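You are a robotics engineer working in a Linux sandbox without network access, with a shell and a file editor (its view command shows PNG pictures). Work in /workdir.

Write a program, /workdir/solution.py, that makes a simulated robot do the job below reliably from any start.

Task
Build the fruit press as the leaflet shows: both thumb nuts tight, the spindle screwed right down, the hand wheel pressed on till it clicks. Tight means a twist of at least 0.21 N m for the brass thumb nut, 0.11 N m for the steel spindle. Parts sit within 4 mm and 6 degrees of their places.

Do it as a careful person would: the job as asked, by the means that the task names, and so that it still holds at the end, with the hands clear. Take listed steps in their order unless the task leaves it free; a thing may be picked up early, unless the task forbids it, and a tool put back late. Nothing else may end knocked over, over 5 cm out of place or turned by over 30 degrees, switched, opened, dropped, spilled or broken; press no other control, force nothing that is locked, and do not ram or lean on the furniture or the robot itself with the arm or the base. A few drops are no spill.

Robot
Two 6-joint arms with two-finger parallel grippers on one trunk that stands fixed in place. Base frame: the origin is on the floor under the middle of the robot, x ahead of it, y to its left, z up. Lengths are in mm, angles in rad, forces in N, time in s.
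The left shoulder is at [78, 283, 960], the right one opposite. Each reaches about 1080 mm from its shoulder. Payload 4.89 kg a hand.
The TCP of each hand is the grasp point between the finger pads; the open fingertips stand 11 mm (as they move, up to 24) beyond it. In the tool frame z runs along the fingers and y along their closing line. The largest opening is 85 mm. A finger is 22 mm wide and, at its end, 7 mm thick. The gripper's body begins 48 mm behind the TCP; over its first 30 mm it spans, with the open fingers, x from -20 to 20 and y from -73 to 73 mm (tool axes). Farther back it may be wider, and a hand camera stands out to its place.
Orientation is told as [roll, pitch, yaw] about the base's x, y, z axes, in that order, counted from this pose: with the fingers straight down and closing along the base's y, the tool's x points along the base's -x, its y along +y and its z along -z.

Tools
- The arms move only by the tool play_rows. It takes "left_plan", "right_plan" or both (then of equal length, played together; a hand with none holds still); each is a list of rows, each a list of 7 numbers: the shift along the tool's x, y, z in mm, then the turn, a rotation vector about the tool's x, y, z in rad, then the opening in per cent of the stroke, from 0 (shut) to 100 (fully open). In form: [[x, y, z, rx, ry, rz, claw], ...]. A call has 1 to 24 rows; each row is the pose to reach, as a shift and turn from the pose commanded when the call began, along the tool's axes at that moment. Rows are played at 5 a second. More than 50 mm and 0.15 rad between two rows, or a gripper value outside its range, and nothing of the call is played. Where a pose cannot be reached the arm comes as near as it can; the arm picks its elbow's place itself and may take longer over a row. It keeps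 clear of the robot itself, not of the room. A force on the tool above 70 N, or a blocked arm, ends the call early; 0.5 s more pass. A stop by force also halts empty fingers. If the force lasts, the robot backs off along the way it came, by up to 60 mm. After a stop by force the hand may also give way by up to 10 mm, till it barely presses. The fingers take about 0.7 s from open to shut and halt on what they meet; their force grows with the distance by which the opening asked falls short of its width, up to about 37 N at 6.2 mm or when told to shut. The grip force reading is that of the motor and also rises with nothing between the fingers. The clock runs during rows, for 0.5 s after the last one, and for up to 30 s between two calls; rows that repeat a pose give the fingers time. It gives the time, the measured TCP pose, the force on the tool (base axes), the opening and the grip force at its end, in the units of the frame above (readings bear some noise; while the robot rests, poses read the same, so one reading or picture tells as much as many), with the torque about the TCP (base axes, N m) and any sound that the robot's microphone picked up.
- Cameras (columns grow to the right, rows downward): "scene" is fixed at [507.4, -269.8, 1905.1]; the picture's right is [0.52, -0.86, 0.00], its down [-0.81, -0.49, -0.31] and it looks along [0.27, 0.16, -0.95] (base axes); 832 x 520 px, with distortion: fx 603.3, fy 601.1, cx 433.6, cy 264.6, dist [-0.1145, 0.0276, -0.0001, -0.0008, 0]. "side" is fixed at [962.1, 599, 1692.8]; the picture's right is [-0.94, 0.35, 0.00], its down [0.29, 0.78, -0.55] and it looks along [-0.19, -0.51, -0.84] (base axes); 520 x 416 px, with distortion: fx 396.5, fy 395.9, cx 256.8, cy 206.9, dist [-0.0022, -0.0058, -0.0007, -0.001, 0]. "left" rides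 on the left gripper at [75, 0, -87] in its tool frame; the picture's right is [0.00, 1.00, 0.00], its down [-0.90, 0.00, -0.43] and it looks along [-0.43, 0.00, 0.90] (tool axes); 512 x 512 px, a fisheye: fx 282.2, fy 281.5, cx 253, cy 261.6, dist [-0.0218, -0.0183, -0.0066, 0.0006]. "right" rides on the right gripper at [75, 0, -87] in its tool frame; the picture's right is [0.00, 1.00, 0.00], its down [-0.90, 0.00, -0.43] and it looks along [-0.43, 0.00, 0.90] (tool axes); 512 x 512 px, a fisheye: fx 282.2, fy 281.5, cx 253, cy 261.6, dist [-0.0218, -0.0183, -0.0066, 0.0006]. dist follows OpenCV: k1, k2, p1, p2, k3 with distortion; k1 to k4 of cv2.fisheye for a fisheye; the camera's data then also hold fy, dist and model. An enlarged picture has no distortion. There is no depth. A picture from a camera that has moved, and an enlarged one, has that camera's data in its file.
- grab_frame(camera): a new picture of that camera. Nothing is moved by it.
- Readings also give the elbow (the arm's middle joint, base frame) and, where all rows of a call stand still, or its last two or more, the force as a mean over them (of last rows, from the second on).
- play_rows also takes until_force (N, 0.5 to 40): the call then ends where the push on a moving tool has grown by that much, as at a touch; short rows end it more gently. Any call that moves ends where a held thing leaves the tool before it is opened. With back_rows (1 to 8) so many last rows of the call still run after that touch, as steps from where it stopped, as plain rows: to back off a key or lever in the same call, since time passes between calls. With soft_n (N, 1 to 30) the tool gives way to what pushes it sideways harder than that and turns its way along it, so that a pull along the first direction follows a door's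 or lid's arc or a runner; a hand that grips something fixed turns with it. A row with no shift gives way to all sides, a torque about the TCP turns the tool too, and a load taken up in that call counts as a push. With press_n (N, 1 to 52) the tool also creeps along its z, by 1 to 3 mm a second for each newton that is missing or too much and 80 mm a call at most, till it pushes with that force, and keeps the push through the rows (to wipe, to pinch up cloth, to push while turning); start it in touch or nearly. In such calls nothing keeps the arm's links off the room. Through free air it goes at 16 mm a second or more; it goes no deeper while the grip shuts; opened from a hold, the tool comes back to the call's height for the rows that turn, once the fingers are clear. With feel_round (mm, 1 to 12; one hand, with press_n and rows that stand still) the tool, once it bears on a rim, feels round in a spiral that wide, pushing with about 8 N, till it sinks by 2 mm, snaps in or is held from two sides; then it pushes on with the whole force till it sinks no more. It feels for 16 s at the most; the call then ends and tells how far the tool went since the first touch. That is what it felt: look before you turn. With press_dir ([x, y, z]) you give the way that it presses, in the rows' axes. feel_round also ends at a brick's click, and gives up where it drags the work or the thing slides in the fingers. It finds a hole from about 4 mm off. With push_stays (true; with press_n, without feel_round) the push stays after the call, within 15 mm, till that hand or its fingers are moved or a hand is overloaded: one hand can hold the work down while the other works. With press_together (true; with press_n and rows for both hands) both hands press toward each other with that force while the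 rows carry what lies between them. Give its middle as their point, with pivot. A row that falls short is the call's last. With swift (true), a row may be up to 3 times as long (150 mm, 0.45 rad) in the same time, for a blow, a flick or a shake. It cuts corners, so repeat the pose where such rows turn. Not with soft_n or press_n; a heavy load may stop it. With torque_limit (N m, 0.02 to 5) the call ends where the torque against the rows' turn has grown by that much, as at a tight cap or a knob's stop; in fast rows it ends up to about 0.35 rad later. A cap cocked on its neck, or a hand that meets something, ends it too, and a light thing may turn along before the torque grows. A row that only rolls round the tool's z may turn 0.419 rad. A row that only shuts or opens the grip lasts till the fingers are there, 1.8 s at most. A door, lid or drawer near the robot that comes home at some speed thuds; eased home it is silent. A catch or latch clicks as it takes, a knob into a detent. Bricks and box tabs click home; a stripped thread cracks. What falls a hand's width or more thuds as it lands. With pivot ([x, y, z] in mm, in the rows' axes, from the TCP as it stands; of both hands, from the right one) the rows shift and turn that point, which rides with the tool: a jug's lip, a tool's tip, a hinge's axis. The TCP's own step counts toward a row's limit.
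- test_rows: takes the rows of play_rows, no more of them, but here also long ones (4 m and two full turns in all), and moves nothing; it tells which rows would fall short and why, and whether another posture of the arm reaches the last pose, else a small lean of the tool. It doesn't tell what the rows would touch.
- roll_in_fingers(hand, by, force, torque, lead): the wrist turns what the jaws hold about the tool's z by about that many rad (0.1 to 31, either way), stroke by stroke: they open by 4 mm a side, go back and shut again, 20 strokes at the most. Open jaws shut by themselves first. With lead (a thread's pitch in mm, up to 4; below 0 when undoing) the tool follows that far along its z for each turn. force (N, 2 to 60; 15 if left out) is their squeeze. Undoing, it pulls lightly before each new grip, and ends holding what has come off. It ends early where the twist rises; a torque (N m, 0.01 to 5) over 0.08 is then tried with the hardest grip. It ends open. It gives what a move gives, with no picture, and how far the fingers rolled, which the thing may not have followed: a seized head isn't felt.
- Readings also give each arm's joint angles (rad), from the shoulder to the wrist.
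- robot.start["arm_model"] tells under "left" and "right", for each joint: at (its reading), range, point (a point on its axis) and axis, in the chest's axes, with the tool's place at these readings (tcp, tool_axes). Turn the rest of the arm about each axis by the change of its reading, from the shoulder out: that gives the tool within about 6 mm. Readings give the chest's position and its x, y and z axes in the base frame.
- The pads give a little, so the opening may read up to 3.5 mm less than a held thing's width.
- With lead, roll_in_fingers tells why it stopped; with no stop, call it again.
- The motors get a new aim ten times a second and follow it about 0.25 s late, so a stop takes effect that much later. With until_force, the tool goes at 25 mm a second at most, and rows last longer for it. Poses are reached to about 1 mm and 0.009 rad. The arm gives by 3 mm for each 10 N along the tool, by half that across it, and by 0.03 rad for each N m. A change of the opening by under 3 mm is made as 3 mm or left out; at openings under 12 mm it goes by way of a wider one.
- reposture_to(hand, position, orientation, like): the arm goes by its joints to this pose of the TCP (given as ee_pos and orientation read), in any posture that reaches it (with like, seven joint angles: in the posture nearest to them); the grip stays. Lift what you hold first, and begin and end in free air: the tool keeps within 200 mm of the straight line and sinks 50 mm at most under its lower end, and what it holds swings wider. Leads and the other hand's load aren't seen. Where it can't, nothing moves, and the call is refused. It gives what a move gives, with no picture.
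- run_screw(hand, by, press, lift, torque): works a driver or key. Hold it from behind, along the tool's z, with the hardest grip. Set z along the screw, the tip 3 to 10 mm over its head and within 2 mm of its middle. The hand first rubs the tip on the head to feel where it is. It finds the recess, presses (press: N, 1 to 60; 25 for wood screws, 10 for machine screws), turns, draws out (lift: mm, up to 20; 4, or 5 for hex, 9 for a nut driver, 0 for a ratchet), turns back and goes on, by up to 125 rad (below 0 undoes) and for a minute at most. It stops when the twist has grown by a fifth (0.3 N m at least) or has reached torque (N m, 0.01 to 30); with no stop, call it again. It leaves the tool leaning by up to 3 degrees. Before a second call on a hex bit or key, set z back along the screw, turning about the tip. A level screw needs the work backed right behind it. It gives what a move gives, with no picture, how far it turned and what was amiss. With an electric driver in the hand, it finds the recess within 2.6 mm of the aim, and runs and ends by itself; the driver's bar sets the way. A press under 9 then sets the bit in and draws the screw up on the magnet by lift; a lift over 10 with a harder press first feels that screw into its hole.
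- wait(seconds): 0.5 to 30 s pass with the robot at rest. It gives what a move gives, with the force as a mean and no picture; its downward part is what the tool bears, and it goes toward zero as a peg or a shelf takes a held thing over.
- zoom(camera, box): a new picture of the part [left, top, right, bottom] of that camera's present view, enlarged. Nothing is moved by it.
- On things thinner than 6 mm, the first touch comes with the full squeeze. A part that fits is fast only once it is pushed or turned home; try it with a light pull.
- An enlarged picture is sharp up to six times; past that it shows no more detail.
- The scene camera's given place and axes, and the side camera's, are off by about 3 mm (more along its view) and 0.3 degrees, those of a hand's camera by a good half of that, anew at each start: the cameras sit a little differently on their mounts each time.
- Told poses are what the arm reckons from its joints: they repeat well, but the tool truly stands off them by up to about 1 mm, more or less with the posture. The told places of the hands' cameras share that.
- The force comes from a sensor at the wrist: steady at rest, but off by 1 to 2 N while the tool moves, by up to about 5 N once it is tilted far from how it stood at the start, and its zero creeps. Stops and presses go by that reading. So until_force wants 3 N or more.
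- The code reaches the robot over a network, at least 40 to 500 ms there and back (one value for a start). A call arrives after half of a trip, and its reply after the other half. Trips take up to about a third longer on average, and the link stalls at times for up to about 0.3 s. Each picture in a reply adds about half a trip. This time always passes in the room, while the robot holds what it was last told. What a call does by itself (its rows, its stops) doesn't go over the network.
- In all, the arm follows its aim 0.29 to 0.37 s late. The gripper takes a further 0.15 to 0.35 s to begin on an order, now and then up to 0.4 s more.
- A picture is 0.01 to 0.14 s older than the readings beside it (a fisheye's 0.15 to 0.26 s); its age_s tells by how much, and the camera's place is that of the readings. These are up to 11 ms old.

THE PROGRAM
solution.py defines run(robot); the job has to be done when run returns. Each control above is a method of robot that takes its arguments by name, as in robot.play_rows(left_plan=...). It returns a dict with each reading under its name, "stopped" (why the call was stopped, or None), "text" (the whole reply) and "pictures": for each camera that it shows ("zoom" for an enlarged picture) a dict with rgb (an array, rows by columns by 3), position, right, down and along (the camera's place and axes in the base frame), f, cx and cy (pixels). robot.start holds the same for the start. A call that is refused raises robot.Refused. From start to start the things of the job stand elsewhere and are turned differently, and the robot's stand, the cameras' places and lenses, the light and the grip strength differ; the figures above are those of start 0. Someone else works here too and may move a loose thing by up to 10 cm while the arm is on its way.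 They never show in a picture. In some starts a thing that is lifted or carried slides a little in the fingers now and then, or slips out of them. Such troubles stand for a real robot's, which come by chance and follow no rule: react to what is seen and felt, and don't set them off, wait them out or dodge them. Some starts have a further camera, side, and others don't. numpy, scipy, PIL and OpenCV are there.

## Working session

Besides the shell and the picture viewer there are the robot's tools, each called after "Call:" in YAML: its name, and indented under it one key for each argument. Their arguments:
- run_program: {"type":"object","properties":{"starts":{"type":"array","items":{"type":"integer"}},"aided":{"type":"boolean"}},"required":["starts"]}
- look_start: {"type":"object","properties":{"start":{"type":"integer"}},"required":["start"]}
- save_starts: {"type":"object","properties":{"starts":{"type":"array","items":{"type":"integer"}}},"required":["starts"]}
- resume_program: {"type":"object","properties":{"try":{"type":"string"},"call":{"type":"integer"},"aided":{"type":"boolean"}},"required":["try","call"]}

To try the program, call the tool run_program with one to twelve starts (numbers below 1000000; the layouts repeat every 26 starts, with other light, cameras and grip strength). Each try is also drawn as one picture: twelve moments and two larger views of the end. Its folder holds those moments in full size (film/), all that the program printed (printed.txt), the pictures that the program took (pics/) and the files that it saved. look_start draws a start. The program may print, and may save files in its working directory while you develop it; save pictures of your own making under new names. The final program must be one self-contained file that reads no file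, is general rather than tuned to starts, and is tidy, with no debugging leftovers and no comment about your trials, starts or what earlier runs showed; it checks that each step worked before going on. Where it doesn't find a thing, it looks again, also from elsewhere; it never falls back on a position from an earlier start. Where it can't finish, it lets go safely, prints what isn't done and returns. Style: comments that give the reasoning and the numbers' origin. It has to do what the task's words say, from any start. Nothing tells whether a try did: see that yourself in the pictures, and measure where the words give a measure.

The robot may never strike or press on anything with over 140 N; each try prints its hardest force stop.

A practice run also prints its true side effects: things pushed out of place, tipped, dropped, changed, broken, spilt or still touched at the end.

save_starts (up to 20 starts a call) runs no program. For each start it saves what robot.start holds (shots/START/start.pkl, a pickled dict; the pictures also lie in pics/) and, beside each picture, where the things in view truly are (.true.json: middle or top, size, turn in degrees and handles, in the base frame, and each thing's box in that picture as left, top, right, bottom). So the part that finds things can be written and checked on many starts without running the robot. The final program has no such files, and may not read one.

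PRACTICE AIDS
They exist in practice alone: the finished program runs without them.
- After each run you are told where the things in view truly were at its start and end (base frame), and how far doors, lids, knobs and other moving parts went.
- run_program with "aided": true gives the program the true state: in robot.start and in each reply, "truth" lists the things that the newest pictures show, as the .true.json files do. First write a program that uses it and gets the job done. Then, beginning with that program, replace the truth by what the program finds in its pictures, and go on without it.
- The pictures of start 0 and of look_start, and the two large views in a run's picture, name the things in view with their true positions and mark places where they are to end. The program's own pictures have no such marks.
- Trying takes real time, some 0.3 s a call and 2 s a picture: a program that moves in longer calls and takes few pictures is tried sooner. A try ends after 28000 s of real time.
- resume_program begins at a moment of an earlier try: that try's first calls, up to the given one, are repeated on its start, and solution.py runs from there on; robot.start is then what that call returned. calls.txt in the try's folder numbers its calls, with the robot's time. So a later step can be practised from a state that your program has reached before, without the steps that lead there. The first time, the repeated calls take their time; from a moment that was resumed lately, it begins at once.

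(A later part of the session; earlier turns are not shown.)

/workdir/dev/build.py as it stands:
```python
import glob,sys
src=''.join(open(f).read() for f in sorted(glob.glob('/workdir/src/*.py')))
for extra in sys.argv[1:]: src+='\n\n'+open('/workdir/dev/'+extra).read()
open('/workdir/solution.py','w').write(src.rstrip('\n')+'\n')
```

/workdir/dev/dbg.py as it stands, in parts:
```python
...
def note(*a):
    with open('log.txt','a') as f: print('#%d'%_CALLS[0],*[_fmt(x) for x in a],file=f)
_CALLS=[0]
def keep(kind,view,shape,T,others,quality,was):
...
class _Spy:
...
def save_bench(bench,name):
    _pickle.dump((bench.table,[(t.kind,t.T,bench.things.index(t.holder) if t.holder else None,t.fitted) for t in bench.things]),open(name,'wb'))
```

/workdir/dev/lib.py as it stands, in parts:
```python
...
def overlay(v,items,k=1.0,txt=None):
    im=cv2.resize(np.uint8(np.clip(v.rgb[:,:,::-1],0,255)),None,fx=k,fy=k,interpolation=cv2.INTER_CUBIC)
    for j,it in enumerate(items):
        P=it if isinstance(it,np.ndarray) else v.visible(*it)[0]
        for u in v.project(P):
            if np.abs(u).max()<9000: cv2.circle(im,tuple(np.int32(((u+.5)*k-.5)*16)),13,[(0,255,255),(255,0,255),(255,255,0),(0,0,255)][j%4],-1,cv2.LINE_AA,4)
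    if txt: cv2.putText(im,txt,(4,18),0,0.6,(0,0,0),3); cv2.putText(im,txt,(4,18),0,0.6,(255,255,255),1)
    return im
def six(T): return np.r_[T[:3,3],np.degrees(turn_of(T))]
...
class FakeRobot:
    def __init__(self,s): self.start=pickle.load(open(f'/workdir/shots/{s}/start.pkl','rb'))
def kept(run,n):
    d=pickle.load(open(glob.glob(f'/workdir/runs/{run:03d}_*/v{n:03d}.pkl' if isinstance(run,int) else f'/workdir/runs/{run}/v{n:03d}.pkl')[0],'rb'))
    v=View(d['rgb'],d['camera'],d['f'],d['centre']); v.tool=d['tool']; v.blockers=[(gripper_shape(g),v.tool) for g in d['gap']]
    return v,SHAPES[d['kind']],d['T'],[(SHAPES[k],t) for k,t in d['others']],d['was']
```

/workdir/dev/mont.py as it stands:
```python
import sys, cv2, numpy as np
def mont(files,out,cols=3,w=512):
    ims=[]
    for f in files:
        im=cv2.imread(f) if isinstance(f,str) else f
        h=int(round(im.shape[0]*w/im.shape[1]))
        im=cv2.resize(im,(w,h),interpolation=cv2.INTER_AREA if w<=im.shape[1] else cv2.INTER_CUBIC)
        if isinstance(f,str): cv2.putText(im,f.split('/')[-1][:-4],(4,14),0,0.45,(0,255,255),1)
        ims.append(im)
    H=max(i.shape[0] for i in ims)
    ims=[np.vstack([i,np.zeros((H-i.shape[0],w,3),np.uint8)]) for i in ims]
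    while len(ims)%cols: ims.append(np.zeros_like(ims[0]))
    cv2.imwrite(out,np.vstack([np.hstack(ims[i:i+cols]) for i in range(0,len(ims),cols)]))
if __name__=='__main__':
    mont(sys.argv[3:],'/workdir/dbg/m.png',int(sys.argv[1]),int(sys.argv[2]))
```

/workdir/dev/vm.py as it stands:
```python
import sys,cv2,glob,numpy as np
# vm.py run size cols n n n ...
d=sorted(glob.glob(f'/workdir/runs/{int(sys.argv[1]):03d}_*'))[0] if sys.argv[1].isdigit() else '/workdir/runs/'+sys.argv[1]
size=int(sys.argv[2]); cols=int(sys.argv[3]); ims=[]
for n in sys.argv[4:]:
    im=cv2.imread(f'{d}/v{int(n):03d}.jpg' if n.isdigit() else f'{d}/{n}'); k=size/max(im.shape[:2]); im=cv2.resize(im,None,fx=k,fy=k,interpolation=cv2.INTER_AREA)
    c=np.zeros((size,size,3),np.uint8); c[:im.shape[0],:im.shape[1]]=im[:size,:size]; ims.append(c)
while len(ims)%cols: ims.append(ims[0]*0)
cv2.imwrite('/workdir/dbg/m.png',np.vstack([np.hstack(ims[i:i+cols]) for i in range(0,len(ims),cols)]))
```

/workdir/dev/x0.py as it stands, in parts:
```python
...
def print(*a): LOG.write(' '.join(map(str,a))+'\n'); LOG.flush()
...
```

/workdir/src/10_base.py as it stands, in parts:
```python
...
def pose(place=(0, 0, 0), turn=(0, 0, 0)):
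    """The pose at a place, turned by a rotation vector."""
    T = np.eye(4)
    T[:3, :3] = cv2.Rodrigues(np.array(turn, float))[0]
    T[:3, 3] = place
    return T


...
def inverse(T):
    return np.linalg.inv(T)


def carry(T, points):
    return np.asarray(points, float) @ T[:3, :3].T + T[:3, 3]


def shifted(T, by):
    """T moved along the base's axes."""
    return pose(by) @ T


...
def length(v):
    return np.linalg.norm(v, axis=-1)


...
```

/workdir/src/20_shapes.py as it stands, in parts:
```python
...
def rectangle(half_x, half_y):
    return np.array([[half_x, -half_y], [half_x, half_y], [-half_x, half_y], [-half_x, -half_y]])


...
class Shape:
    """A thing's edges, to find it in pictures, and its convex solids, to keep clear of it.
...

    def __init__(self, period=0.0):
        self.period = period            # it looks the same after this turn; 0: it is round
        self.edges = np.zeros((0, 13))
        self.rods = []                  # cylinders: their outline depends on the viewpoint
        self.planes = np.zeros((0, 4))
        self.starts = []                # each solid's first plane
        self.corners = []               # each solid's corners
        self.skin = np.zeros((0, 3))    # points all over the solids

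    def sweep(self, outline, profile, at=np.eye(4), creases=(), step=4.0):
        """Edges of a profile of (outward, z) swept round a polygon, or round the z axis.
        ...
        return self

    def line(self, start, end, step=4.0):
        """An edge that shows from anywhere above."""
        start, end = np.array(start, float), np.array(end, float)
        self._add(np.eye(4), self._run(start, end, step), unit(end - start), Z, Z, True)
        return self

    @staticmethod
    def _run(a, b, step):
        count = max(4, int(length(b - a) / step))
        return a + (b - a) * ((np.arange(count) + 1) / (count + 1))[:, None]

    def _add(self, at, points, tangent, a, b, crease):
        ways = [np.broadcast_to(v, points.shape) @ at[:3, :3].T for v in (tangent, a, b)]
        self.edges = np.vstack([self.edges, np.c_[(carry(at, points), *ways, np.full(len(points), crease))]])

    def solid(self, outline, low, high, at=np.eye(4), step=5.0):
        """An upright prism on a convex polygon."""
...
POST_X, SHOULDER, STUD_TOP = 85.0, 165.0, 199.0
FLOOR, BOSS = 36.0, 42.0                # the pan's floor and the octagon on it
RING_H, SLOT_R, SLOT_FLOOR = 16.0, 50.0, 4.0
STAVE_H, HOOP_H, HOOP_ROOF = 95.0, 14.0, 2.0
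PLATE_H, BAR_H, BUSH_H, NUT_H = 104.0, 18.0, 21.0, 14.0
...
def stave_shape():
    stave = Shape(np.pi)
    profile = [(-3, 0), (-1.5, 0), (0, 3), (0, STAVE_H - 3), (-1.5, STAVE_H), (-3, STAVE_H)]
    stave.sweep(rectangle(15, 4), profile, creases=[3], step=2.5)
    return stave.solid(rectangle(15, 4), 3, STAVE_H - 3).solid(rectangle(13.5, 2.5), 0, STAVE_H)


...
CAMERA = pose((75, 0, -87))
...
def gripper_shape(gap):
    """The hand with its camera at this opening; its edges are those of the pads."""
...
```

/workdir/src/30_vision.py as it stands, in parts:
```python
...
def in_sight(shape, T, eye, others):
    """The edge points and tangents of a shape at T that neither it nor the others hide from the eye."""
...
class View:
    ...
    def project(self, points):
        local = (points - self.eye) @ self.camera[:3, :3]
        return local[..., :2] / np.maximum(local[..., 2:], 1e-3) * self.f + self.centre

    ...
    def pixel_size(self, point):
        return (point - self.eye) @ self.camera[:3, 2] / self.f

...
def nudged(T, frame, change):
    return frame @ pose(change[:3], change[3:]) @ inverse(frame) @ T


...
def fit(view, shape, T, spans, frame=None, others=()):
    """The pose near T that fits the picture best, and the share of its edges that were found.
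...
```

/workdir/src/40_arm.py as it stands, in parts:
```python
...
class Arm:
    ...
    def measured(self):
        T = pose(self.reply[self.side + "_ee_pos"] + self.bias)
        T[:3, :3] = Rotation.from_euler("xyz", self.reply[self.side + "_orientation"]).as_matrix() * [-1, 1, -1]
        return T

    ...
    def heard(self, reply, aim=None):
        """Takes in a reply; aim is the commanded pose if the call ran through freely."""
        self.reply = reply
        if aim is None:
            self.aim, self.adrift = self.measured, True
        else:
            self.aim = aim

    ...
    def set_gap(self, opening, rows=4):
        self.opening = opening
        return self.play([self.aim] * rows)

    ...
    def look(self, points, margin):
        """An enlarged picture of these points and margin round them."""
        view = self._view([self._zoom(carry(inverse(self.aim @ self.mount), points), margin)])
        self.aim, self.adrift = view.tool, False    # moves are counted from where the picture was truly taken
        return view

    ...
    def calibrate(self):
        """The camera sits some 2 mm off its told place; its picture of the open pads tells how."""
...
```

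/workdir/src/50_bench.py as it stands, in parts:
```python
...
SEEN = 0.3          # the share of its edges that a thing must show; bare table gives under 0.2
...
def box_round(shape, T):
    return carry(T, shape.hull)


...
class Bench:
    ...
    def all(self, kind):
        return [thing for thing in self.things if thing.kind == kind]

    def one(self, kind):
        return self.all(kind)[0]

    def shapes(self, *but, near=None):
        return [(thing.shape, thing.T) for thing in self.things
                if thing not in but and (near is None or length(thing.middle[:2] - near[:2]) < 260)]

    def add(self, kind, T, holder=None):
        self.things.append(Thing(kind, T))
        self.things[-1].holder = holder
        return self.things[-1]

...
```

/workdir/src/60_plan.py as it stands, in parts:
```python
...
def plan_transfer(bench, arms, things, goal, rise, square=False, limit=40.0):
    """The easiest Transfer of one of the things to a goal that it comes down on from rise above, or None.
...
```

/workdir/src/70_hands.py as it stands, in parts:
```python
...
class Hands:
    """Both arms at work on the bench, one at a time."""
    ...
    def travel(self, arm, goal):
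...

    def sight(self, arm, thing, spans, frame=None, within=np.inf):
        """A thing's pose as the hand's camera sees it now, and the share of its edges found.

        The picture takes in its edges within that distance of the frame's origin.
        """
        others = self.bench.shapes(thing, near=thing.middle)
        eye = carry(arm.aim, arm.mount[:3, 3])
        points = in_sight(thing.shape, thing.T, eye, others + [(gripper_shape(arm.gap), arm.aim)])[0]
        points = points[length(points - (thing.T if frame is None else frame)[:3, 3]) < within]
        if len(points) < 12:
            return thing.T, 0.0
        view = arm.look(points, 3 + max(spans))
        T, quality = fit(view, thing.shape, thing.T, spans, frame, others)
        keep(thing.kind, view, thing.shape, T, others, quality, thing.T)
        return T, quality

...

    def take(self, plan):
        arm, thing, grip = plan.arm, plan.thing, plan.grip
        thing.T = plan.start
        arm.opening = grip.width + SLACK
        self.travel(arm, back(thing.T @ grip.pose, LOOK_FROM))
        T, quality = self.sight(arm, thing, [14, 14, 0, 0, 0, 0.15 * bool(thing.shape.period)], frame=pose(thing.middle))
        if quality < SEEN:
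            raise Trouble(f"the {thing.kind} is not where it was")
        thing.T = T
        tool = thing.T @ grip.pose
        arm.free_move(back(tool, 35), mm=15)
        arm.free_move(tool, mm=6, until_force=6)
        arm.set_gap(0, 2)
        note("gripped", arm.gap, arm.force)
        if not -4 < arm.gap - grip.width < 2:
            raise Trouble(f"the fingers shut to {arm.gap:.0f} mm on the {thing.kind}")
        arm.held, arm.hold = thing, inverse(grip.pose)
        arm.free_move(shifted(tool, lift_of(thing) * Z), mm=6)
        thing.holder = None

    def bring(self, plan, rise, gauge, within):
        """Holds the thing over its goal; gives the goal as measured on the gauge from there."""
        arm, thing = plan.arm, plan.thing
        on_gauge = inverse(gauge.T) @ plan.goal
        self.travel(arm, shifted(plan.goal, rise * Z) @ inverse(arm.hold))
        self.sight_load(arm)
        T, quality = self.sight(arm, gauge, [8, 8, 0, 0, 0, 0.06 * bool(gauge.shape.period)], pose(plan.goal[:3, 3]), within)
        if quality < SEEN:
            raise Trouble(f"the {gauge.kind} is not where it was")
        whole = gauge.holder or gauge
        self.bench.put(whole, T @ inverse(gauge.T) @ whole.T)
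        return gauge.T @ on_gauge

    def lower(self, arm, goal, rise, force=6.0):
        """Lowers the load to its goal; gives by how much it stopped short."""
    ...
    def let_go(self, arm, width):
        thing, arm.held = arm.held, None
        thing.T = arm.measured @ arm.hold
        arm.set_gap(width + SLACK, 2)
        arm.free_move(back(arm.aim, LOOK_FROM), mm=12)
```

Call:
run_program:
  starts: [0]
  aided: true

```text
start 0: the program crashed; ended at 471 s after 212 calls; force stops 0; side effects: press beam is still touched; picture: runs/012_start0/film.png
truly, at the start (base frame, mm): green press pan middle [779.0, -44.0, 839.0], turned -86.0 degrees; slotted basket ring middle [850.0, -259.0, 748.0], turned -68.0 degrees; oak stave middle [735.0, 236.0, 795.0], turned 4.0 degrees; oak stave middle [738.0, 194.0, 795.0], turned 4.0 degrees; oak stave middle [741.0, 152.0, 795.0], turned 4.0 degrees; oak stave middle [744.0, 110.0, 795.0], turned 4.0 degrees; oak stave middle [845.0, 238.0, 795.0], turned 0.0 degrees; oak stave middle [845.0, 196.0, 795.0], turned 0.0 degrees; oak stave middle [845.0, 154.0, 795.0], turned 0.0 degrees; oak stave middle [845.0, 112.0, 795.0], turned 0.0 degrees; steel top hoop middle [877.0, -456.0, 747.0], turned -59.0 degrees; press plate middle [703.0, -236.0, 792.0], turned -84.0 degrees; green cross bar middle [845.0, 354.0, 750.0], turned 39.0 degrees; brass thumb nut middle [647.0, -330.0, 747.0], turned -144.0 degrees; brass thumb nut middle [609.0, -187.0, 747.0], turned -73.0 degrees; steel spindle middle [723.0, -355.0, 779.0], turned -86.0 degrees
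truly, at the end (base frame, mm): green press pan middle [779.0, -44.0, 839.0], turned -86.0 degrees; slotted basket ring middle [790.0, -43.0, 784.0], turned 4.0 degrees; oak stave middle [757.0, -80.0, 826.0], turned -41.0 degrees; oak stave middle [740.0, -47.0, 826.0], turned -86.0 degrees; oak stave middle [787.0, 8.0, 826.0], turned 4.0 degrees; oak stave middle [828.0, -76.0, 826.0], turned 49.0 degrees; oak stave middle [794.0, -93.0, 826.0], turned -175.0 degrees; oak stave middle [841.0, -40.0, 826.0], turned -86.0 degrees; oak stave middle [824.0, -5.0, 826.0], turned -41.0 degrees; oak stave middle [753.0, -10.0, 826.0], turned 49.0 degrees; steel top hoop middle [790.0, -42.0, 870.0], turned -24.0 degrees; press plate middle [791.0, -42.0, 834.0], turned -65.0 degrees; green cross bar middle [790.0, -43.0, 965.0], turned 94.0 degrees; brass thumb nut middle [647.0, -330.0, 747.0], turned -144.0 degrees; brass thumb nut middle [609.0, -187.0, 747.0], turned -73.0 degrees; steel spindle middle [723.0, -355.0, 779.0], turned -86.0 degrees
Traceback (most recent call last):
  File "solution.py", line 1360, in run
    goal=h.bring(plan,rise,b.one(g),120)
  File "solution.py", line 1284, in bring
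    raise Trouble(f"the {gauge.kind} is not where it was")
<run_path>.Trouble: the pan is not where it was
```

```bash
cd /workdir; cat > dev/lg.sh <<'E'
#!/bin/bash
# lg.sh run [sed range]
f=$(ls -d /workdir/runs/$(printf %03d $1)_*/ | head -1)log.txt
grep -v ' find ' $f | sed -e 's/stopped in row \([0-9]*\) ([a-z]* hand): the force on the tool changed.*tool got/TOUCH/' -e 's/, /,/g' -e 's/-0\.0\b/0/g' -e 's/\.0\b//g' | sed -n "${2:-1,\$}p"
E
chmod +x dev/lg.sh; dev/lg.sh 12 | cut -c1-130
```

```text
#3 cal True [-0.1,2,-1.4,0,0,0]
#6 cal True [1.3,0.6,1.3,0,0,0]
#15 spindle in block 0.84
#18 see 1 pan 0.76 [790,-43.5,740,0,0,-85.6] d [-0.5,6.4,0,0,0,0.2]
#18 PLAN ring right 0.00 18 1.15
#20 see 2 ring 0.68 [850.8,-259.6,740,0,0,21.8] d [0.5,-0.1,0,0,0,-0.1]
#23 gripped 18.10 [0.3,0.1,0.2]
#27 see 3 ring 0.73 [790.1,-44.2,800.9,-0.1,0.1,94.3] d [0.2,-0.7,0,-0.1,0,-0.2]
#28 see 4 pan 0.75 [790.5,-43.4,740,0,0,-85.5] d [0.5,0,0,0,0,0.1]
#30 lowered None 0.36 [-0.8,-0.5,4] [0.03,0.06,0] 18.10
#33 see 5 ring 0.68 [790.3,-43.2,776.4,0,0,94.8] d [-0.1,0.2,0.4,0,0,0.2]
#33 PLAN stave left -0.26 30 1.30
#38 see 6 stave 0.74 [846,238.5,748,0,0,177.6] d [1.6,1.8,0,0,0,-2.4]
#41 gripped 30.50 [0.4,-0.4,0.1]
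#46 see 7 stave 0.76 [794.5,-93.3,808.5,-0.3,-0.2,5.2] d [0.1,0,0.5,-0.2,-0.2,0.7]
#47 see 8 ring 0.71 [791.2,-42.5,776,0,0,95] d [0.7,0.9,0,0,0,0.4]
#49 lowered None -0.41 [-0.3,-0.1,2.5] [-0.02,0.04,0.01] 30.50
#52 see 9 stave 0.94 [795.2,-92,781,-0.1,0.1,6.6] d [-0.3,0.4,1,-0.1,0.1,1.6]
#52 PLAN stave right 0.00 8 2.73
#57 see 10 stave 0.86 [744.5,110.1,748,0,0,4.3] d [0.5,0.7,0,0,0,-0.1]
#60 gripped 8.10 [-0.2,-0.6,0.7]
#64 see 11 stave 0.85 [830.2,-75.4,809.4,0,-0.6,50.3] d [0.4,-0.8,1.4,0.2,-0.4,0.3]
#65 see 12 ring 0.59 [790.1,-42.6,776,0,0,95.2] d [-1.1,-0.1,0,0,0,0.3]
#67 lowered TOUCH 11.21 [-0.2,-0.5,0.8] [0.03,-0.01,0.01] 8.10
#70 see 13 stave 0.96 [828,-75.6,781.5,-0.1,0.2,50.2] d [-0.5,-1,1.5,-0.2,0.1,-0.1]
#70 PLAN stave left 0.26 8 1.22
#75 see 14 stave 0.91 [845.5,196.5,748,0,0,0.3] d [1.1,1.8,0,0,0,0.3]
#78 gripped 8.10 [0.5,0.5,-0.6]
#82 see 15 stave 0.74 [840,-36.4,809.5,1.3,1.1,-84.7] d [0,1.7,1.4,1.5,0,0]
#83 see 16 ring 0.77 [790.7,-42.2,776,0,0,95.4] d [0.5,0.4,0,0,0,0.2]
#85 lowered None -0.28 [-0.7,0.1,3.1] [-0.03,0.02,0.01] 8.10
#88 see 17 stave 0.84 [841,-36.7,780.4,0.8,1,-84.6] d [0.6,0.8,0.4,1.2,0.2,0]
#88 PLAN stave left 0.26 8 0.77
#91 see 18 stave 0.90 [845.5,154.4,748,0,0,0.3] d [1.1,1.7,0,0,0,0.3]
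#94 gripped 8.10 [-0.1,0.3,-0.7]
#97 see 19 stave 0.79 [821.7,-3.4,808.5,0.5,1.7,-39.5] d [-0.8,0.3,0.5,1,1.4,0]
#98 see 20 ring 0.83 [790.8,-42.7,776,0,0,94.9] d [0.1,-0.5,0,0,0,-0.5]
#100 lowered None -0.61 [-0.4,0.4,1] [-0.06,-0.05,0.01] 8.10
#103 see 21 stave 0.86 [823,-3.9,780.6,-0.1,-0.1,-40.1] d [0,0.6,0.6,-0.1,-0.1,0]
#103 PLAN stave left 0.79 8 4.24
#106 see 22 stave 0.84 [745.3,153.1,748,0,0,4.4] d [4.4,1.9,0,0,0,0.1]
#109 gripped 8.10 [0.3,0.6,-1.1]
#113 see 23 stave 0.89 [781.3,6.5,808.5,-0.1,2.8,5] d [-5.3,-0.7,0.4,-0.2,2.8,0.1]
#114 see 24 ring 0.67 [790.8,-42.7,776,0,0,94.8] d [0,0,0,0,0,-0.1]
#116 lowered None 0.14 [0.3,0.9,2.9] [-0.06,-0.04,-0.09] 8.10
#119 see 25 stave 0.91 [786.4,7.9,780.7,-0.1,0.1,4.7] d [-0.2,0.8,0.7,-0.1,0.1,-0.2]
#119 PLAN stave left 0.00 8 1.03
#121 see 26 stave 0.94 [845.6,112.5,748,0,0,0.3] d [1.2,1.8,0,0,0,0.3]
#124 gripped 8.10 [0.3,0.1,-0.8]
#128 see 27 stave 0.94 [752.8,-10.9,809.3,-0.2,0.3,50] d [0.1,-0.4,1.3,-0.3,0.2,0.2]
#129 see 28 ring 0.90 [791.4,-42.1,776,0,0,94.4] d [0.6,0.6,0,0,0,-0.4]
#131 lowered None 0.74 [-0.3,0.2,3.4] [0.04,0.12,0] 8.10
#134 see 29 stave 0.98 [752.6,-10.5,780.6,-0.4,0.8,49.5] d [-0.8,-0.9,0.6,-0.7,0.5,0.1]
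#134 PLAN stave left 0.00 8 0.93
#136 see 30 stave 0.93 [738.7,194.9,748,0,0,4.5] d [1,1.8,0,0,0,0.2]
#139 gripped 8.10 [-0.2,-0.2,-0.6]
#143 see 31 stave 0.82 [741.8,-44.4,807.1,0.4,0.1,-85.5] d [-0.2,1.3,0.7,0.2,0.1,0]
#144 see 32 ring 0.87 [791.2,-42.1,776,0,0,94.3] d [-0.1,0,0,0,0,-0.1]
#146 lowered None -0.72 [0.3,-0.3,1.3] [0.03,0.02,0.01] 8.10
#149 see 33 stave 0.92 [739.8,-45.5,780,-0.3,1.3,-85.8] d [-1.6,0.4,0,0.6,1.1,-0.2]
#149 PLAN stave left 0.00 8 1.01
#152 see 34 stave 0.68 [738.3,236.9,748,0,0,4.7] d [3.7,2,0,0,0,0.4]
#155 gripped 8.10 [0,-0.5,-0.3]
#159 see 35 stave 0.74 [757.5,-79.4,808.2,-0.5,-0.7,-40.7] d [-1.2,0.7,0.1,-0.7,-0.5,-0.1]
#160 see 36 ring 0.88 [791.4,-42.3,776,0,0,94.3] d [0.1,-0.2,0,0,0,0]
#162 lowered None -0.44 [-0.2,-0.1,2.2] [0.04,-0.01,0.01] 8.10
#165 see 37 stave 0.82 [758.4,-79.9,781.6,-0.4,-0.8,-40.4] d [-0.4,0.4,1.6,-0.6,-0.6,0.2]
#165 PLAN hoop right 0.00 19 0.81
#170 see 38 hoop 0.77 [877.5,-456.5,740,0,0,0] d [0,-0.6,0,0,0,0]
#173 gripped 19.20 [-0.7,-0.5,1.3]
#177 see 39 hoop 0.70 [792,-42.2,892.8,-0.1,-0.3,34.3] d [0.5,0.3,-0.1,0,-0.3,0]
#178 see 40 ring 0.76 [790.6,-43,776,0,0,94] d [-0.7,-0.7,0,0,0,-0.3]
#180 lowered None 0.17 [0.1,-0.3,2.7] [0.14,-0.13,0.03] 19.20
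#183 see 41 hoop 0.59 [790.5,-42.6,863.3,0.1,0,34] d [-0.2,0.4,0.3,0.1,0,0]
#183 PLAN plate right 0.00 18 0.15
#185 see 42 plate 0.70 [703,-236.3,740,0,0,0] d [-0.6,-0.2,0,0,0,0]
#188 gripped 18.10 [-0.1,-0.2,0.5]
#192 see 43 plate 0.75 [790.1,-42.9,891.9,-0.1,0,19] d [-0.5,0,-0.1,-0.1,0,0]
#193 see 44 hoop 0.43 [790.3,-42.3,863,0,0,34] d [-0.3,0.7,0,0,0,0]
#197 lowered None 0.52 [-0.2,-1,2.6] [0.16,-0.07,0.01] 18.10
#200 see 45 plate 0.74 [790.8,-42.1,783,0,-0.2,19] d [0.6,0.2,1,0,-0.2,0]
#200 PLAN bar left -0.26 28 1.35
#205 see 46 bar 0.83 [845.7,354.2,740,0,0,38.8] d [2,3.1,0,0,0,0]
#208 gripped 28.10 [-1.3,0,1.7]
#212 see 47 bar 0.73 [791.1,-42.4,955,0.3,-1.1,94.3] d [0.7,-0.1,0.1,0.8,-0.5,0.3]
```

```bash
cd /workdir; python3 dev/vm.py 12 380 4 11 12 22 23 34 40 44 47
```

```text
(no output)
```

View /workdir/dbg/m.png

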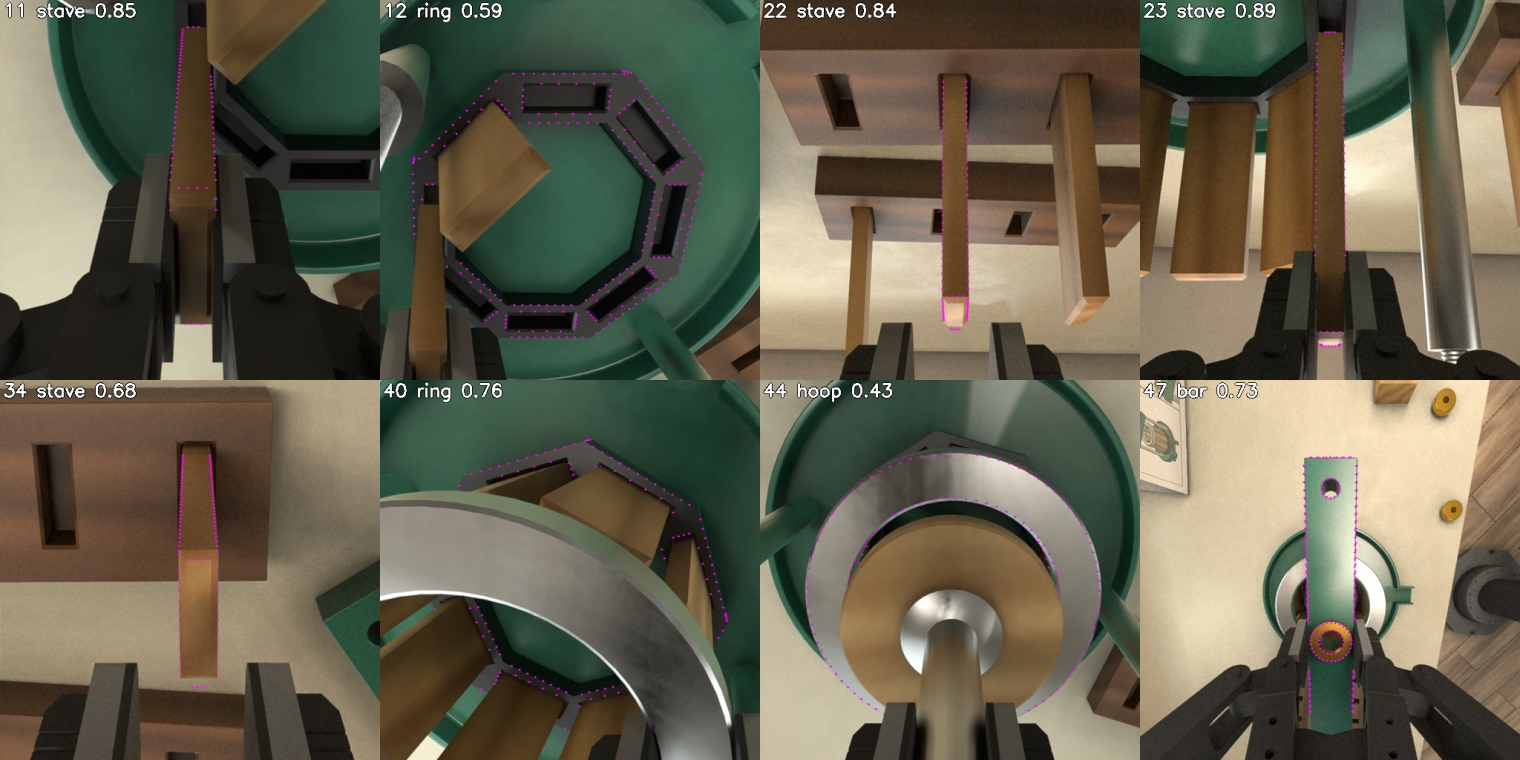

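```bash
cd /workdir
sed -n '198,203p' runs/012_start0/calls.txt | cut -c1-150; ls runs/012_start0/bench*
python3 - <<'E'
p='/workdir/src/20_shapes.py'; s=open(p).read()
s=s.replace("RING_H, SLOT_R, SLOT_FLOOR = 16.0, 50.0, 4.0","RING_H, SLOT_R, SLOT_FLOOR = 16.0, 50.0, 3.0")
s=s.replace("STAVE_H, HOOP_H, HOOP_ROOF = 95.0, 14.0, 2.0","STAVE_H, HOOP_H, HOOP_ROOF = 95.0, 14.0, 3.0")
open(p,'w').write(s)
E
cat > dev/t14.py <<'E'
exec(open('/workdir/dev/lib.py').read())
ims=[]
for n in (9,13,14,6):
    v,sh,T,o,was=kept(12,n)
    top=carry(T,[0,0,90.]); c=v.project(top); r=int(22/v.pixel_size(top))
    k=380/(2*r); im=overlay(v,[(sh,T,o)],k); x,y=np.int32(c*k)
    im=cv2.copyMakeBorder(im,200,200,200,200,0)[y+10:y+390,x+10:x+390]; ims.append(im)
cv2.imwrite('dbg/m.png',np.hstack(ims))
E
python3 dev/t14.py
```

```text
198 437.6 s play_rows
199 439.9 s play_rows
200 440.2 s zoom
201 445.5 s play_rows
202 447.6 s play_rows
203 453.1 s play_rows
runs/012_start0/bench103.pkl
runs/012_start0/bench119.pkl
runs/012_start0/bench134.pkl
runs/012_start0/bench149.pkl
runs/012_start0/bench165.pkl
runs/012_start0/bench183.pkl
runs/012_start0/bench200.pkl
runs/012_start0/bench33.pkl
runs/012_start0/bench52.pkl
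runs/012_start0/bench70.pkl
runs/012_start0/bench88.pkl
```

View /workdir/dbg/m.png

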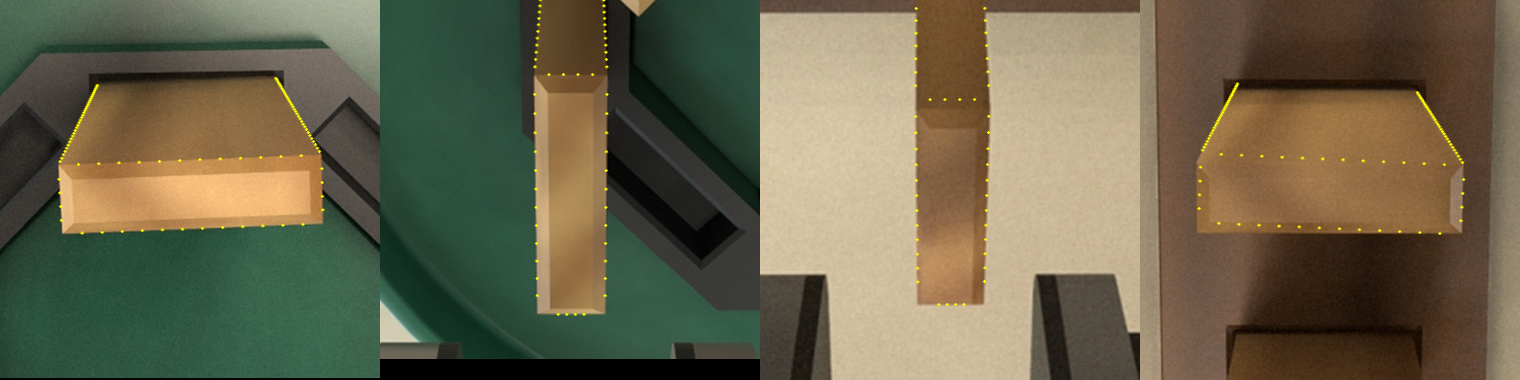

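```bash
cd /workdir; python3 - <<'E'
p='/workdir/src/20_shapes.py'; s=open(p).read()
s=s.replace('''    stave = Shape(np.pi)
    profile = [(-3, 0), (-1.5, 0), (0, 3), (0, STAVE_H - 3), (-1.5, STAVE_H), (-3, STAVE_H)]
    stave.sweep(rectangle(15, 4), profile, creases=[3], step=2.5)
    return stave.solid(rectangle(15, 4), 3, STAVE_H - 3).solid(rectangle(13.5, 2.5), 0, STAVE_H)
''','''    """Seen edge-on, only its short edges tell where it is along its width, so they get many samples."""
    stave = Shape(np.pi, samples=14)
    profile = [(-3, 0), (-1.5, 0), (0, 1.5), (0, STAVE_H - 1.5), (-1.5, STAVE_H), (-3, STAVE_H)]
    stave.sweep(rectangle(15, 4), profile, creases=[3], step=2.5)
    return stave.solid(rectangle(15, 4), 1.5, STAVE_H - 1.5).solid(rectangle(13.5, 2.5), 0, STAVE_H)
''')
s=s.replace('''    def __init__(self, period=0.0):
        self.period = period            # it looks the same after this turn; 0: it is round
''','''    def __init__(self, period=0.0, samples=4):
        self.period = period            # it looks the same after this turn; 0: it is round
        self.samples = samples          # the fewest on a straight edge
''')
s=s.replace('''    @staticmethod
    def _run(a, b, step):
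        count = max(4, int(length(b - a) / step))''','''    def _run(self, a, b, step):
        count = max(self.samples, int(length(b - a) / step))''')
open(p,'w').write(s)
E
cat > dev/t15.py <<'E'
exec(open('/workdir/dev/lib.py').read())
for n in (6,10,14,18,22,26,30,34):
    v,sh,T,o,was=kept(12,n); T2,q=fit(v,sh,was,[14,14,0,0,0,0.15],pose(carry(was,47*Z)),o)
    T3,q3=fit(v,sh,T2,[3,3,3,0,0,0.03],pose(carry(was,90*Z)),o)
    v,sh,T,o,was=kept(12,n+1); T4,q4=fit(v,sh,was,[4,0.7,4,0.03,0.1,0.02],v.tool,o)
    v,sh,T,o,was5=kept(12,n+3); T5,q5=fit(v,sh,was5,[3,3,3,0.05,0.05,0.05],None,o)
    print(n,six(T2)[[0,1,5]].round(1),round(q,2),'zfree',six(T3)[:3].round(1),'hand',six(inverse(was)@T4).round(1),round(q4,2),'set',six(T5)[:3].round(1),round(q5,2))
E
python3 dev/t15.py
```

```text
6 [845.8 238.3 180. ] 0.86 zfree [845.8 238.4 748.7] hand [ 0.2  0.2 -0.1  0.  -0.2  2.1] 0.9 set [795.2 -92.  779.6] 0.95
10 [744.8 110.1   4.3] 0.84 zfree [743.9 110.  749.5] hand [ 0.3 -0.8  0.9 -0.2 -0.5  0.3] 0.83 set [828.1 -75.5 780.5] 0.97
14 [845.6 196.4   0.2] 0.92 zfree [845.7 196.5 747.8] hand [-0.5  0.2  0.8  0.1  0.4  0.1] 0.83 set [841.  -37.  780.1] 0.88
18 [845.5 154.4   0.2] 0.95 zfree [845.6 154.4 747.9] hand [-0.  -0.3  0.7 -0.1  0.2  0.1] 0.87 set [822.9  -3.8 780. ] 0.88
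22 [740.9 152.8   4.4] 0.94 zfree [740.9 152.8 748. ] hand [-5.5 -0.2  0.5 -0.1  3.2  0.1] 0.91 set [786.3   7.9 779.3] 0.96
26 [845.6 112.5   0.2] 0.89 zfree [845.6 112.5 748.1] hand [-0.4 -0.3  3.3 -0.   0.5  0.2] 0.86 set [752.7 -10.4 779.9] 0.98
30 [740.9 195.    4.5] 0.74 zfree [738.9 194.9 747.6] hand [-5.5  0.2 -1.4  0.2  4.8  0.1] 0.78 set [739.9 -45.6 779.6] 0.91
34 [735.5 236.7   4.4] 0.96 zfree [735.4 236.7 748.2] hand [-6.2 -0.7 -2.3 -0.6  4.4 -0.2] 0.79 set [757.6 -79.1 779.7] 0.9
```

```bash
cd /workdir; cat > dev/t14.py <<'E'
exec(open('/workdir/dev/lib.py').read())
ims=[]
v,sh,T,o,was=kept(12,30); T2,q=fit(v,sh,was,[14,14,0,0,0,0.15],pose(carry(was,47*Z)),o); ims.append(overlay(v,[(sh,T2,o)])[:,156:356])
for n in (11,27,31,35,23):
    v,sh,T,o,was=kept(12,n); T4,q4=fit(v,sh,was,[4,0.7,4,0.03,0.1,0.02],v.tool,o); ims.append(overlay(v,[(sh,T4,o)])[:,156:356])
cv2.imwrite('dbg/m.png',cv2.resize(np.hstack(ims),None,fx=1.25,fy=1.25,interpolation=cv2.INTER_CUBIC))
E
python3 dev/t14.py
```

```text
(no output)
```

View /workdir/dbg/m.png

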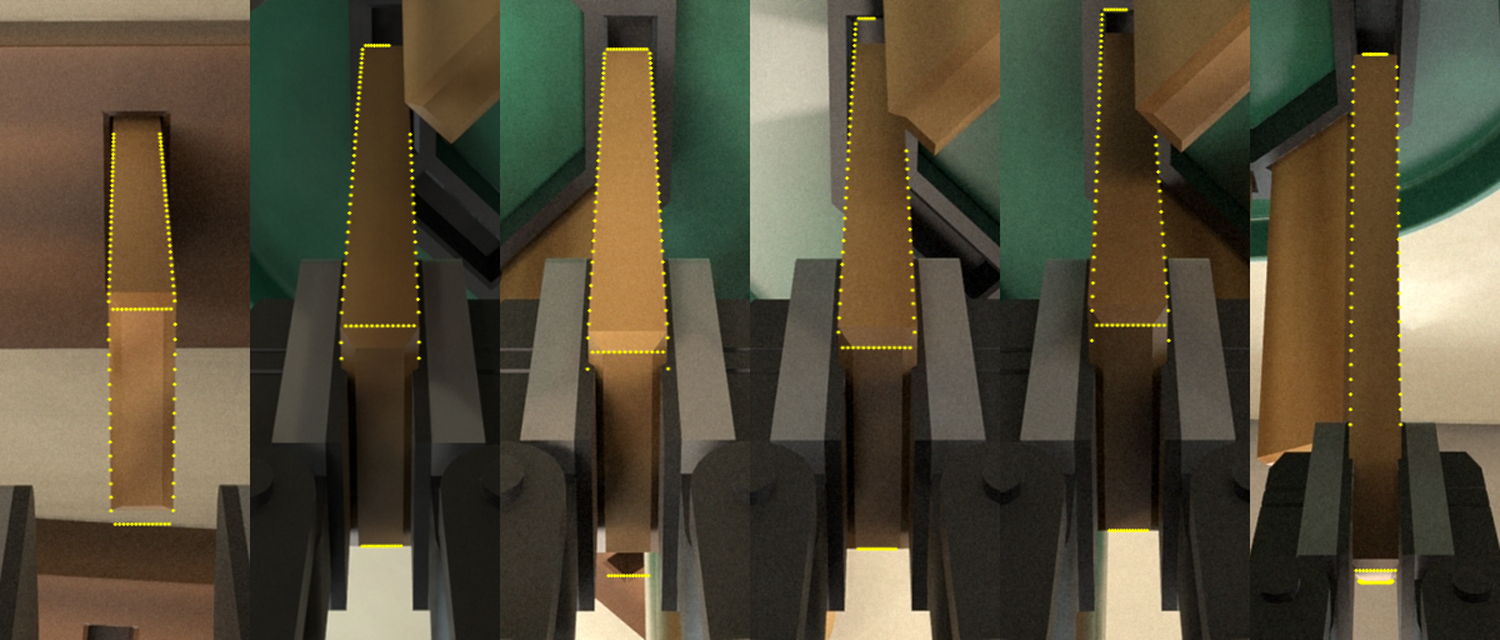

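```bash
cd /workdir; sed -i 's/stave.sweep(rectangle(15, 4), profile, creases=\[3\], step=2.5)/stave.sweep(rectangle(15, 4), profile, creases=[3, 4], step=2.5)/' src/20_shapes.py; python3 dev/t15.py; python3 dev/t14.py
cat > dev/t16.py <<'E'
exec(open('/workdir/dev/lib.py').read())
for n in (7,11,15,19,23,27,31,35):
    v,sh,T,o,was=kept(12,n); out=[]
    for sp in ([1.5,0.7,1,0.015,0.015,0.01],[5,0.7,1,0.015,0.015,0.01],[5,0.7,5,0.03,0.1,0.02]):
        T4,q4=fit(v,sh,was,sp,v.tool,o); out.append(f'{six(inverse(was)@T4).round(1)} {q4:.2f}')
    print(n,*out)
E
python3 dev/t16.py
```

```text
6 [ 845.8  238.3 -179.9] 0.79 zfree [845.8 238.4 748.6] hand [ 0.2  0.2 -0.3 -0.  -0.2  1.8] 0.8 set [795.2 -92.  779.4] 0.93
10 [744.7 110.1   4.3] 0.73 zfree [744.  110.  749.2] hand [-8.3 -0.3  1.3  0.1  5.7  0.2] 0.69 set [828.2 -75.4 780.2] 0.83
14 [845.6 196.5   0.2] 0.84 zfree [845.7 196.5 747.8] hand [-0.5  0.2  0.8  0.1  0.4  0.2] 0.85 set [841.  -37.1 780.1] 0.85
18 [845.5 154.4   0.2] 0.87 zfree [845.6 154.4 747.9] hand [-8.   0.1 -1.9  0.2  4.4  0.1] 0.6 set [823.   -3.9 780. ] 0.89
22 [741.  152.8   4.4] 0.88 zfree [741.  152.8 748. ] hand [-5.6 -0.2  0.5 -0.   3.3  0.1] 0.89 set [786.2   7.9 779.3] 0.91
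26 [845.7 112.5   0.2] 0.84 zfree [845.6 112.5 748.2] hand [ 0.8 -0.4 -0.1 -0.  -0.2  0.1] 0.95 set [752.8 -10.3 779.8] 0.86
30 [738.7 194.9   4.5] 0.83 zfree [738.6 194.8 748.4] hand [-1.5 -0.1  0.5 -0.1  0.4 -0.1] 0.81 set [740.  -45.5 779.5] 0.75
34 [735.6 236.7   4.4] 0.85 zfree [735.5 236.7 748.2] hand [-4.1 -0.3  0.6 -0.3  0.7  0.1] 0.8 set [756.8 -80.5 779.4] 0.84
7 [ 0.1  0.2  0.1 -0.1 -0.2  0.1] 0.65 [ 0.1  0.4 -0.2  0.3 -0.2  0.1] 0.68 [ 0.2  0.5  2.1  0.8 -0.5  0.8] 0.66
11 [ 0.4 -0.9  0.5 -0.3 -0.3  0.1] 0.84 [ 0.4 -0.9  0.5 -0.3 -0.3  0.1] 0.84 [-1.4 -0.7  1.4 -0.1  0.3  0.2] 0.77
15 [-0.4  0.1  0.7  0.1  0.4  0.1] 0.86 [-0.4  0.1  0.6  0.1  0.4  0.1] 0.85 [-0.5  0.2  0.8  0.1  0.4  0.2] 0.85
19 [ 0.1 -0.3  0.7 -0.1  0.2  0. ] 0.87 [ 0.1 -0.3  0.6 -0.1  0.2  0. ] 0.87 [-9.2 -0.7  0.4 -0.4  5.4 -0. ] 0.70
23 [-0.4 -0.3 -0.4 -0.1 -0.1  0. ] 0.68 [-0.4 -0.3 -0.4 -0.1 -0.1  0. ] 0.68 [-4.  -0.2 -0.1 -0.  -0.   0.1] 0.78
27 [ 0.7 -0.4 -0.1 -0.  -0.2  0.1] 0.95 [ 0.7 -0.4 -0.1 -0.  -0.2  0.1] 0.95 [ 1.7 -0.4 -2.6 -0.1 -1.2  0.2] 0.72
31 [-0.7 -0.1  0.1 -0.1  0.1 -0. ] 0.85 [-0.7 -0.1  0.1 -0.1  0.1 -0. ] 0.85 [-0.7 -0.1  0.2 -0.1  0.1 -0.1] 0.85
35 [-1.9 -0.2 -0.5 -0.2 -0.1  0.1] 0.81 [-2.  -0.2 -0.3 -0.2 -0.1  0.1] 0.82 [-2.  -0.2 -0.4 -0.2 -0.1  0.1] 0.82
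```

```bash
cd /workdir; cat > dev/t16.py <<'E'
exec(open('/workdir/dev/lib.py').read())
rng=np.random.default_rng(0)
for n in (3,7,11,15,19,23,27,31,35,39,43,47):
    v,sh,T,o,was=kept(12,n); out=[]
    T0,q0=fit(v,sh,was,[1.5,1,1,0.015,0.015,0.02],v.tool,o); out.append(f'{six(inverse(was)@T0).round(1)} {q0:.2f}')
    for k in range(3):
        w=nudged(was,v.tool,rng.uniform(-1,1,6)*[3,0,5,0,0.06,0]*(k>0))
        T1,q1=fit(v,sh,w,[1.5,1,1,0.015,0.015,0.02],v.tool,o)
        T4,q4=fit(v,sh,T1,[5,0,7,0,0.1,0],v.tool,o); T4,q4=fit(v,sh,T4,[1,0.7,1,0.015,0.015,0.01],v.tool,o); out.append(f'| {q1:.2f} {six(inverse(T0)@T4)[[0,1,2,4]].round(1)} {q4:.2f}')
    print(n,*out)
E
time python3 dev/t16.py
```

```text
3 [-0.7 -0.1 -0.   0.   0.1 -0.2] 0.72 | 0.72 [-0. -0. -0.  0.] 0.72 | 0.62 [-0.   0.  -0.   0.1] 0.73 | 0.51 [ 0.  -0.1 -0.3  0.1] 0.68
7 [ 0.1  0.2 -0.3  0.  -0.2  1.5] 0.77 | 0.77 [ 0. -0. -0. -0.] 0.81 | 0.51 [-0.1  0.2  0.1  0. ] 0.68 | 0.60 [-0.1  0.2  3.2  0.3] 0.61
11 [ 0.4 -0.9  0.5 -0.2 -0.3  0.1] 0.84 | 0.84 [-0.1 -0.   0.2 -0.1] 0.84 | 0.81 [-0.1 -0.   0.3 -0.1] 0.84 | 0.61 [-0.1  0.   0.2 -0.1] 0.84
15 [-0.4  0.2  0.7  0.1  0.4  0.1] 0.86 | 0.86 [-0.1  0.   0.1 -0. ] 0.85 | 0.77 [-0.1  0.   0.1 -0. ] 0.86 | 0.85 [-0.1  0.   0.1 -0. ] 0.85
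19 [ 0.1 -0.3  0.7 -0.1  0.2  0. ] 0.87 | 0.87 [-0.1 -0.   0.1 -0. ] 0.87 | 0.55 [-0.1 -0.   0.1 -0. ] 0.87 | 0.67 [-0.1 -0.   0.1 -0. ] 0.87
23 [-0.4 -0.3 -0.4 -0.1 -0.1  0.1] 0.68 | 0.68 [-5.2  0.1  0.9  3.3] 0.89 | 0.55 [-3.6  0.1  0.2  0.1] 0.78 | 0.78 [-3.6  0.1  0.3  0. ] 0.79
27 [ 0.7 -0.4 -0.1 -0.  -0.2  0.1] 0.95 | 0.95 [ 0.1  0.  -0.1  0. ] 0.95 | 0.64 [ 0.1  0.  -0.1 -0. ] 0.95 | 0.72 [ 0.1  0.  -0.1 -0. ] 0.95
31 [-0.7 -0.1  0.1 -0.1  0.1 -0.1] 0.85 | 0.85 [-0.1 -0.   0.1 -0. ] 0.85 | 0.79 [-5.6  0.4  2.6  2.1] 0.82 | 0.71 [-5.1  0.4  2.4  1.9] 0.79
35 [-1.9 -0.2 -0.5 -0.2 -0.1  0.1] 0.82 | 0.82 [-0.  -0.   0.1 -0. ] 0.82 | 0.41 [-0.   0.   0.1 -0. ] 0.83 | 0.70 [-0.  -0.1  0.1 -0. ] 0.83
39 [ 0.5  0.  -0.  -0.1 -0.2  0.2] 0.69 | 0.69 [ 0.  -0.1 -0.1 -0.1] 0.70 | 0.64 [-0.   0.2  0.5 -0.2] 0.70 | 0.42 [ 0.  -0.1 -0.1 -0. ] 0.72
43 [-0.5  0.2 -0.1 -0.2  0.  -0. ] 0.75 | 0.75 [-0. -0.  0. -0.] 0.75 | 0.64 [-0.  -0.   0.1 -0. ] 0.74 | 0.45 [-0. -0.  0. -0.] 0.75
47 [-0.1 -0.6 -0.1 -0.  -0.1  0.2] 0.72 | 0.72 [-0.1 -0.1  0.4 -0.7] 0.73 | 0.60 [-0.1 -0.   0.  -0.4] 0.72 | 0.50 [-0.2 -0.2  1.3 -1.8] 0.76
real	0m7.084s
user	0m7.127s
sys	0m0.096s
```

```bash
cd /workdir; python3 - <<'E'
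p='/workdir/src/70_hands.py'; s=open(p).read()
a=s.index('    def sight('); b=s.index('    def take(')
s=s[:a]+'''    def picture(self, arm, thing, margin, centre=Z, within=np.inf):
        """The hand's picture of a thing, or of its edges within a distance of a centre, and what may hide it."""
        others = self.bench.shapes(thing, near=thing.middle)
        eye = carry(arm.aim, arm.mount[:3, 3])
        points = in_sight(thing.shape, thing.T, eye, others + [(gripper_shape(arm.gap), arm.aim)])[0]
        points = points[length(points - centre) < within]
        return arm.look(points if len(points) > 11 else box_round(thing.shape, thing.T), margin), others

    def sight(self, arm, thing, spans, frame=None, within=np.inf):
        """A thing's pose as the hand's camera sees it now, and the share of its edges found."""
        frame = thing.T if frame is None else frame
        view, others = self.picture(arm, thing, 3 + max(spans), frame[:3, 3], within)
        T, quality = fit(view, thing.shape, thing.T, spans, frame, others)
        keep(thing.kind, view, thing.shape, T, others, quality, thing.T)
        return T, quality

    def sight_load(self, arm):
        """Measures how the load sits in the fingers. A slide along the pads is believed only if it fits clearly better."""
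        thing = arm.held
        view, others = self.picture(arm, thing, 9)
        snug = [1.5, 1, 1, 0.015, 0.015, 0.02]
        T, quality = fit(view, thing.shape, arm.aim @ arm.hold, snug, arm.aim, others)
        slid = fit(view, thing.shape, T, [5, 0, 7, 0, 0.1, 0], arm.aim, others)[0]
        slid, better = fit(view, thing.shape, slid, snug, arm.aim, others)
        if better > quality + 0.04:
            T, quality = slid, better
        keep(thing.kind, view, thing.shape, T, others, quality, arm.aim @ arm.hold)
        if quality > SEEN:
            thing.T, arm.hold = T, inverse(arm.aim) @ T

'''+s[b:]
s=s.replace('''    def bring(self, plan, rise, gauge, within):''','''    def bring(self, plan, rise, gauge, within, aside=0.0):''')
s=s.replace('''        self.travel(arm, shifted(plan.goal, rise * Z) @ inverse(arm.hold))
''','''        self.travel(arm, shifted(plan.goal, rise * Z) @ inverse(arm.hold) @ pose(aside * Y))
        thing.T = arm.aim @ arm.hold
''')
open(p,'w').write(s)
E
cat > dev/x3.py <<'E'
def resume(robot,path,s):
    st=_pickle.load(open(f'/workdir/shots/{s}/start.pkl','rb'))
    print([k for k in robot.start if not k.startswith(('left','right'))])
    robot.start={**robot.start,'arm_model':st['arm_model'],'pictures':st['pictures']}
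    h=Hands(robot); b=h.bench
    b.table,W=_pickle.load(open(path,'rb'))
    for k,T,ho,f in W: b.add(k,T).fitted=f
    for t,w in zip(b.things,W): t.holder=None if w[2] is None else b.things[w[2]]
    return h
def run(robot):
    robot=_Spy(robot); _CALLS[0]=200
    h=resume(robot,'/workdir/runs/012_start0/bench200.pkl',0); b=h.bench; pan=b.one('pan')
    for a in h.arms:
        a.set_gap(86); note('cal',a.calibrate(),inverse(CAMERA)@a.mount)
    plan=plan_transfer(b,h.arms,b.all('bar'),pan.T@pose(SHOULDER*Z),50)
    h.take(plan); a=plan.arm
    goal=h.bring(plan,50,pan,130,26)
    h.lower(a,goal,42); h.let_go(a,28); th=plan.thing; th.fitted=True; th.holder=pan; th.T=goal
    T,q=h.sight(a,th,[3,3,3,0.05,0.05,0.05])
    save_bench(b,'bench%d.pkl'%_CALLS[0])
    plan=plan_transfer(b,h.arms,b.all('nut'),pan.T@pose((85,0,STUD_TOP-4)),36,True)
    h.take(plan); a=plan.arm
    goal=h.bring(plan,36,pan,45)
    h.lower(a,goal,10)
    save_bench(b,'bench%d.pkl'%_CALLS[0])
    h.sight_load(a)
    for k in range(4):
        r=robot.roll_in_fingers(hand=a.side,by=31,torque=0.3,lead=1.5); a.heard(r)
        note('roll',r['stopped'],a.measured,a.gap,a.force)
        plan.thing.T=a.measured@a.hold
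        h.sight(a,plan.thing,[2,2,4,0,0,0])
        if r['stopped']: break
E
python3 dev/build.py dbg.py x3.py
```

```text
(no output)
```

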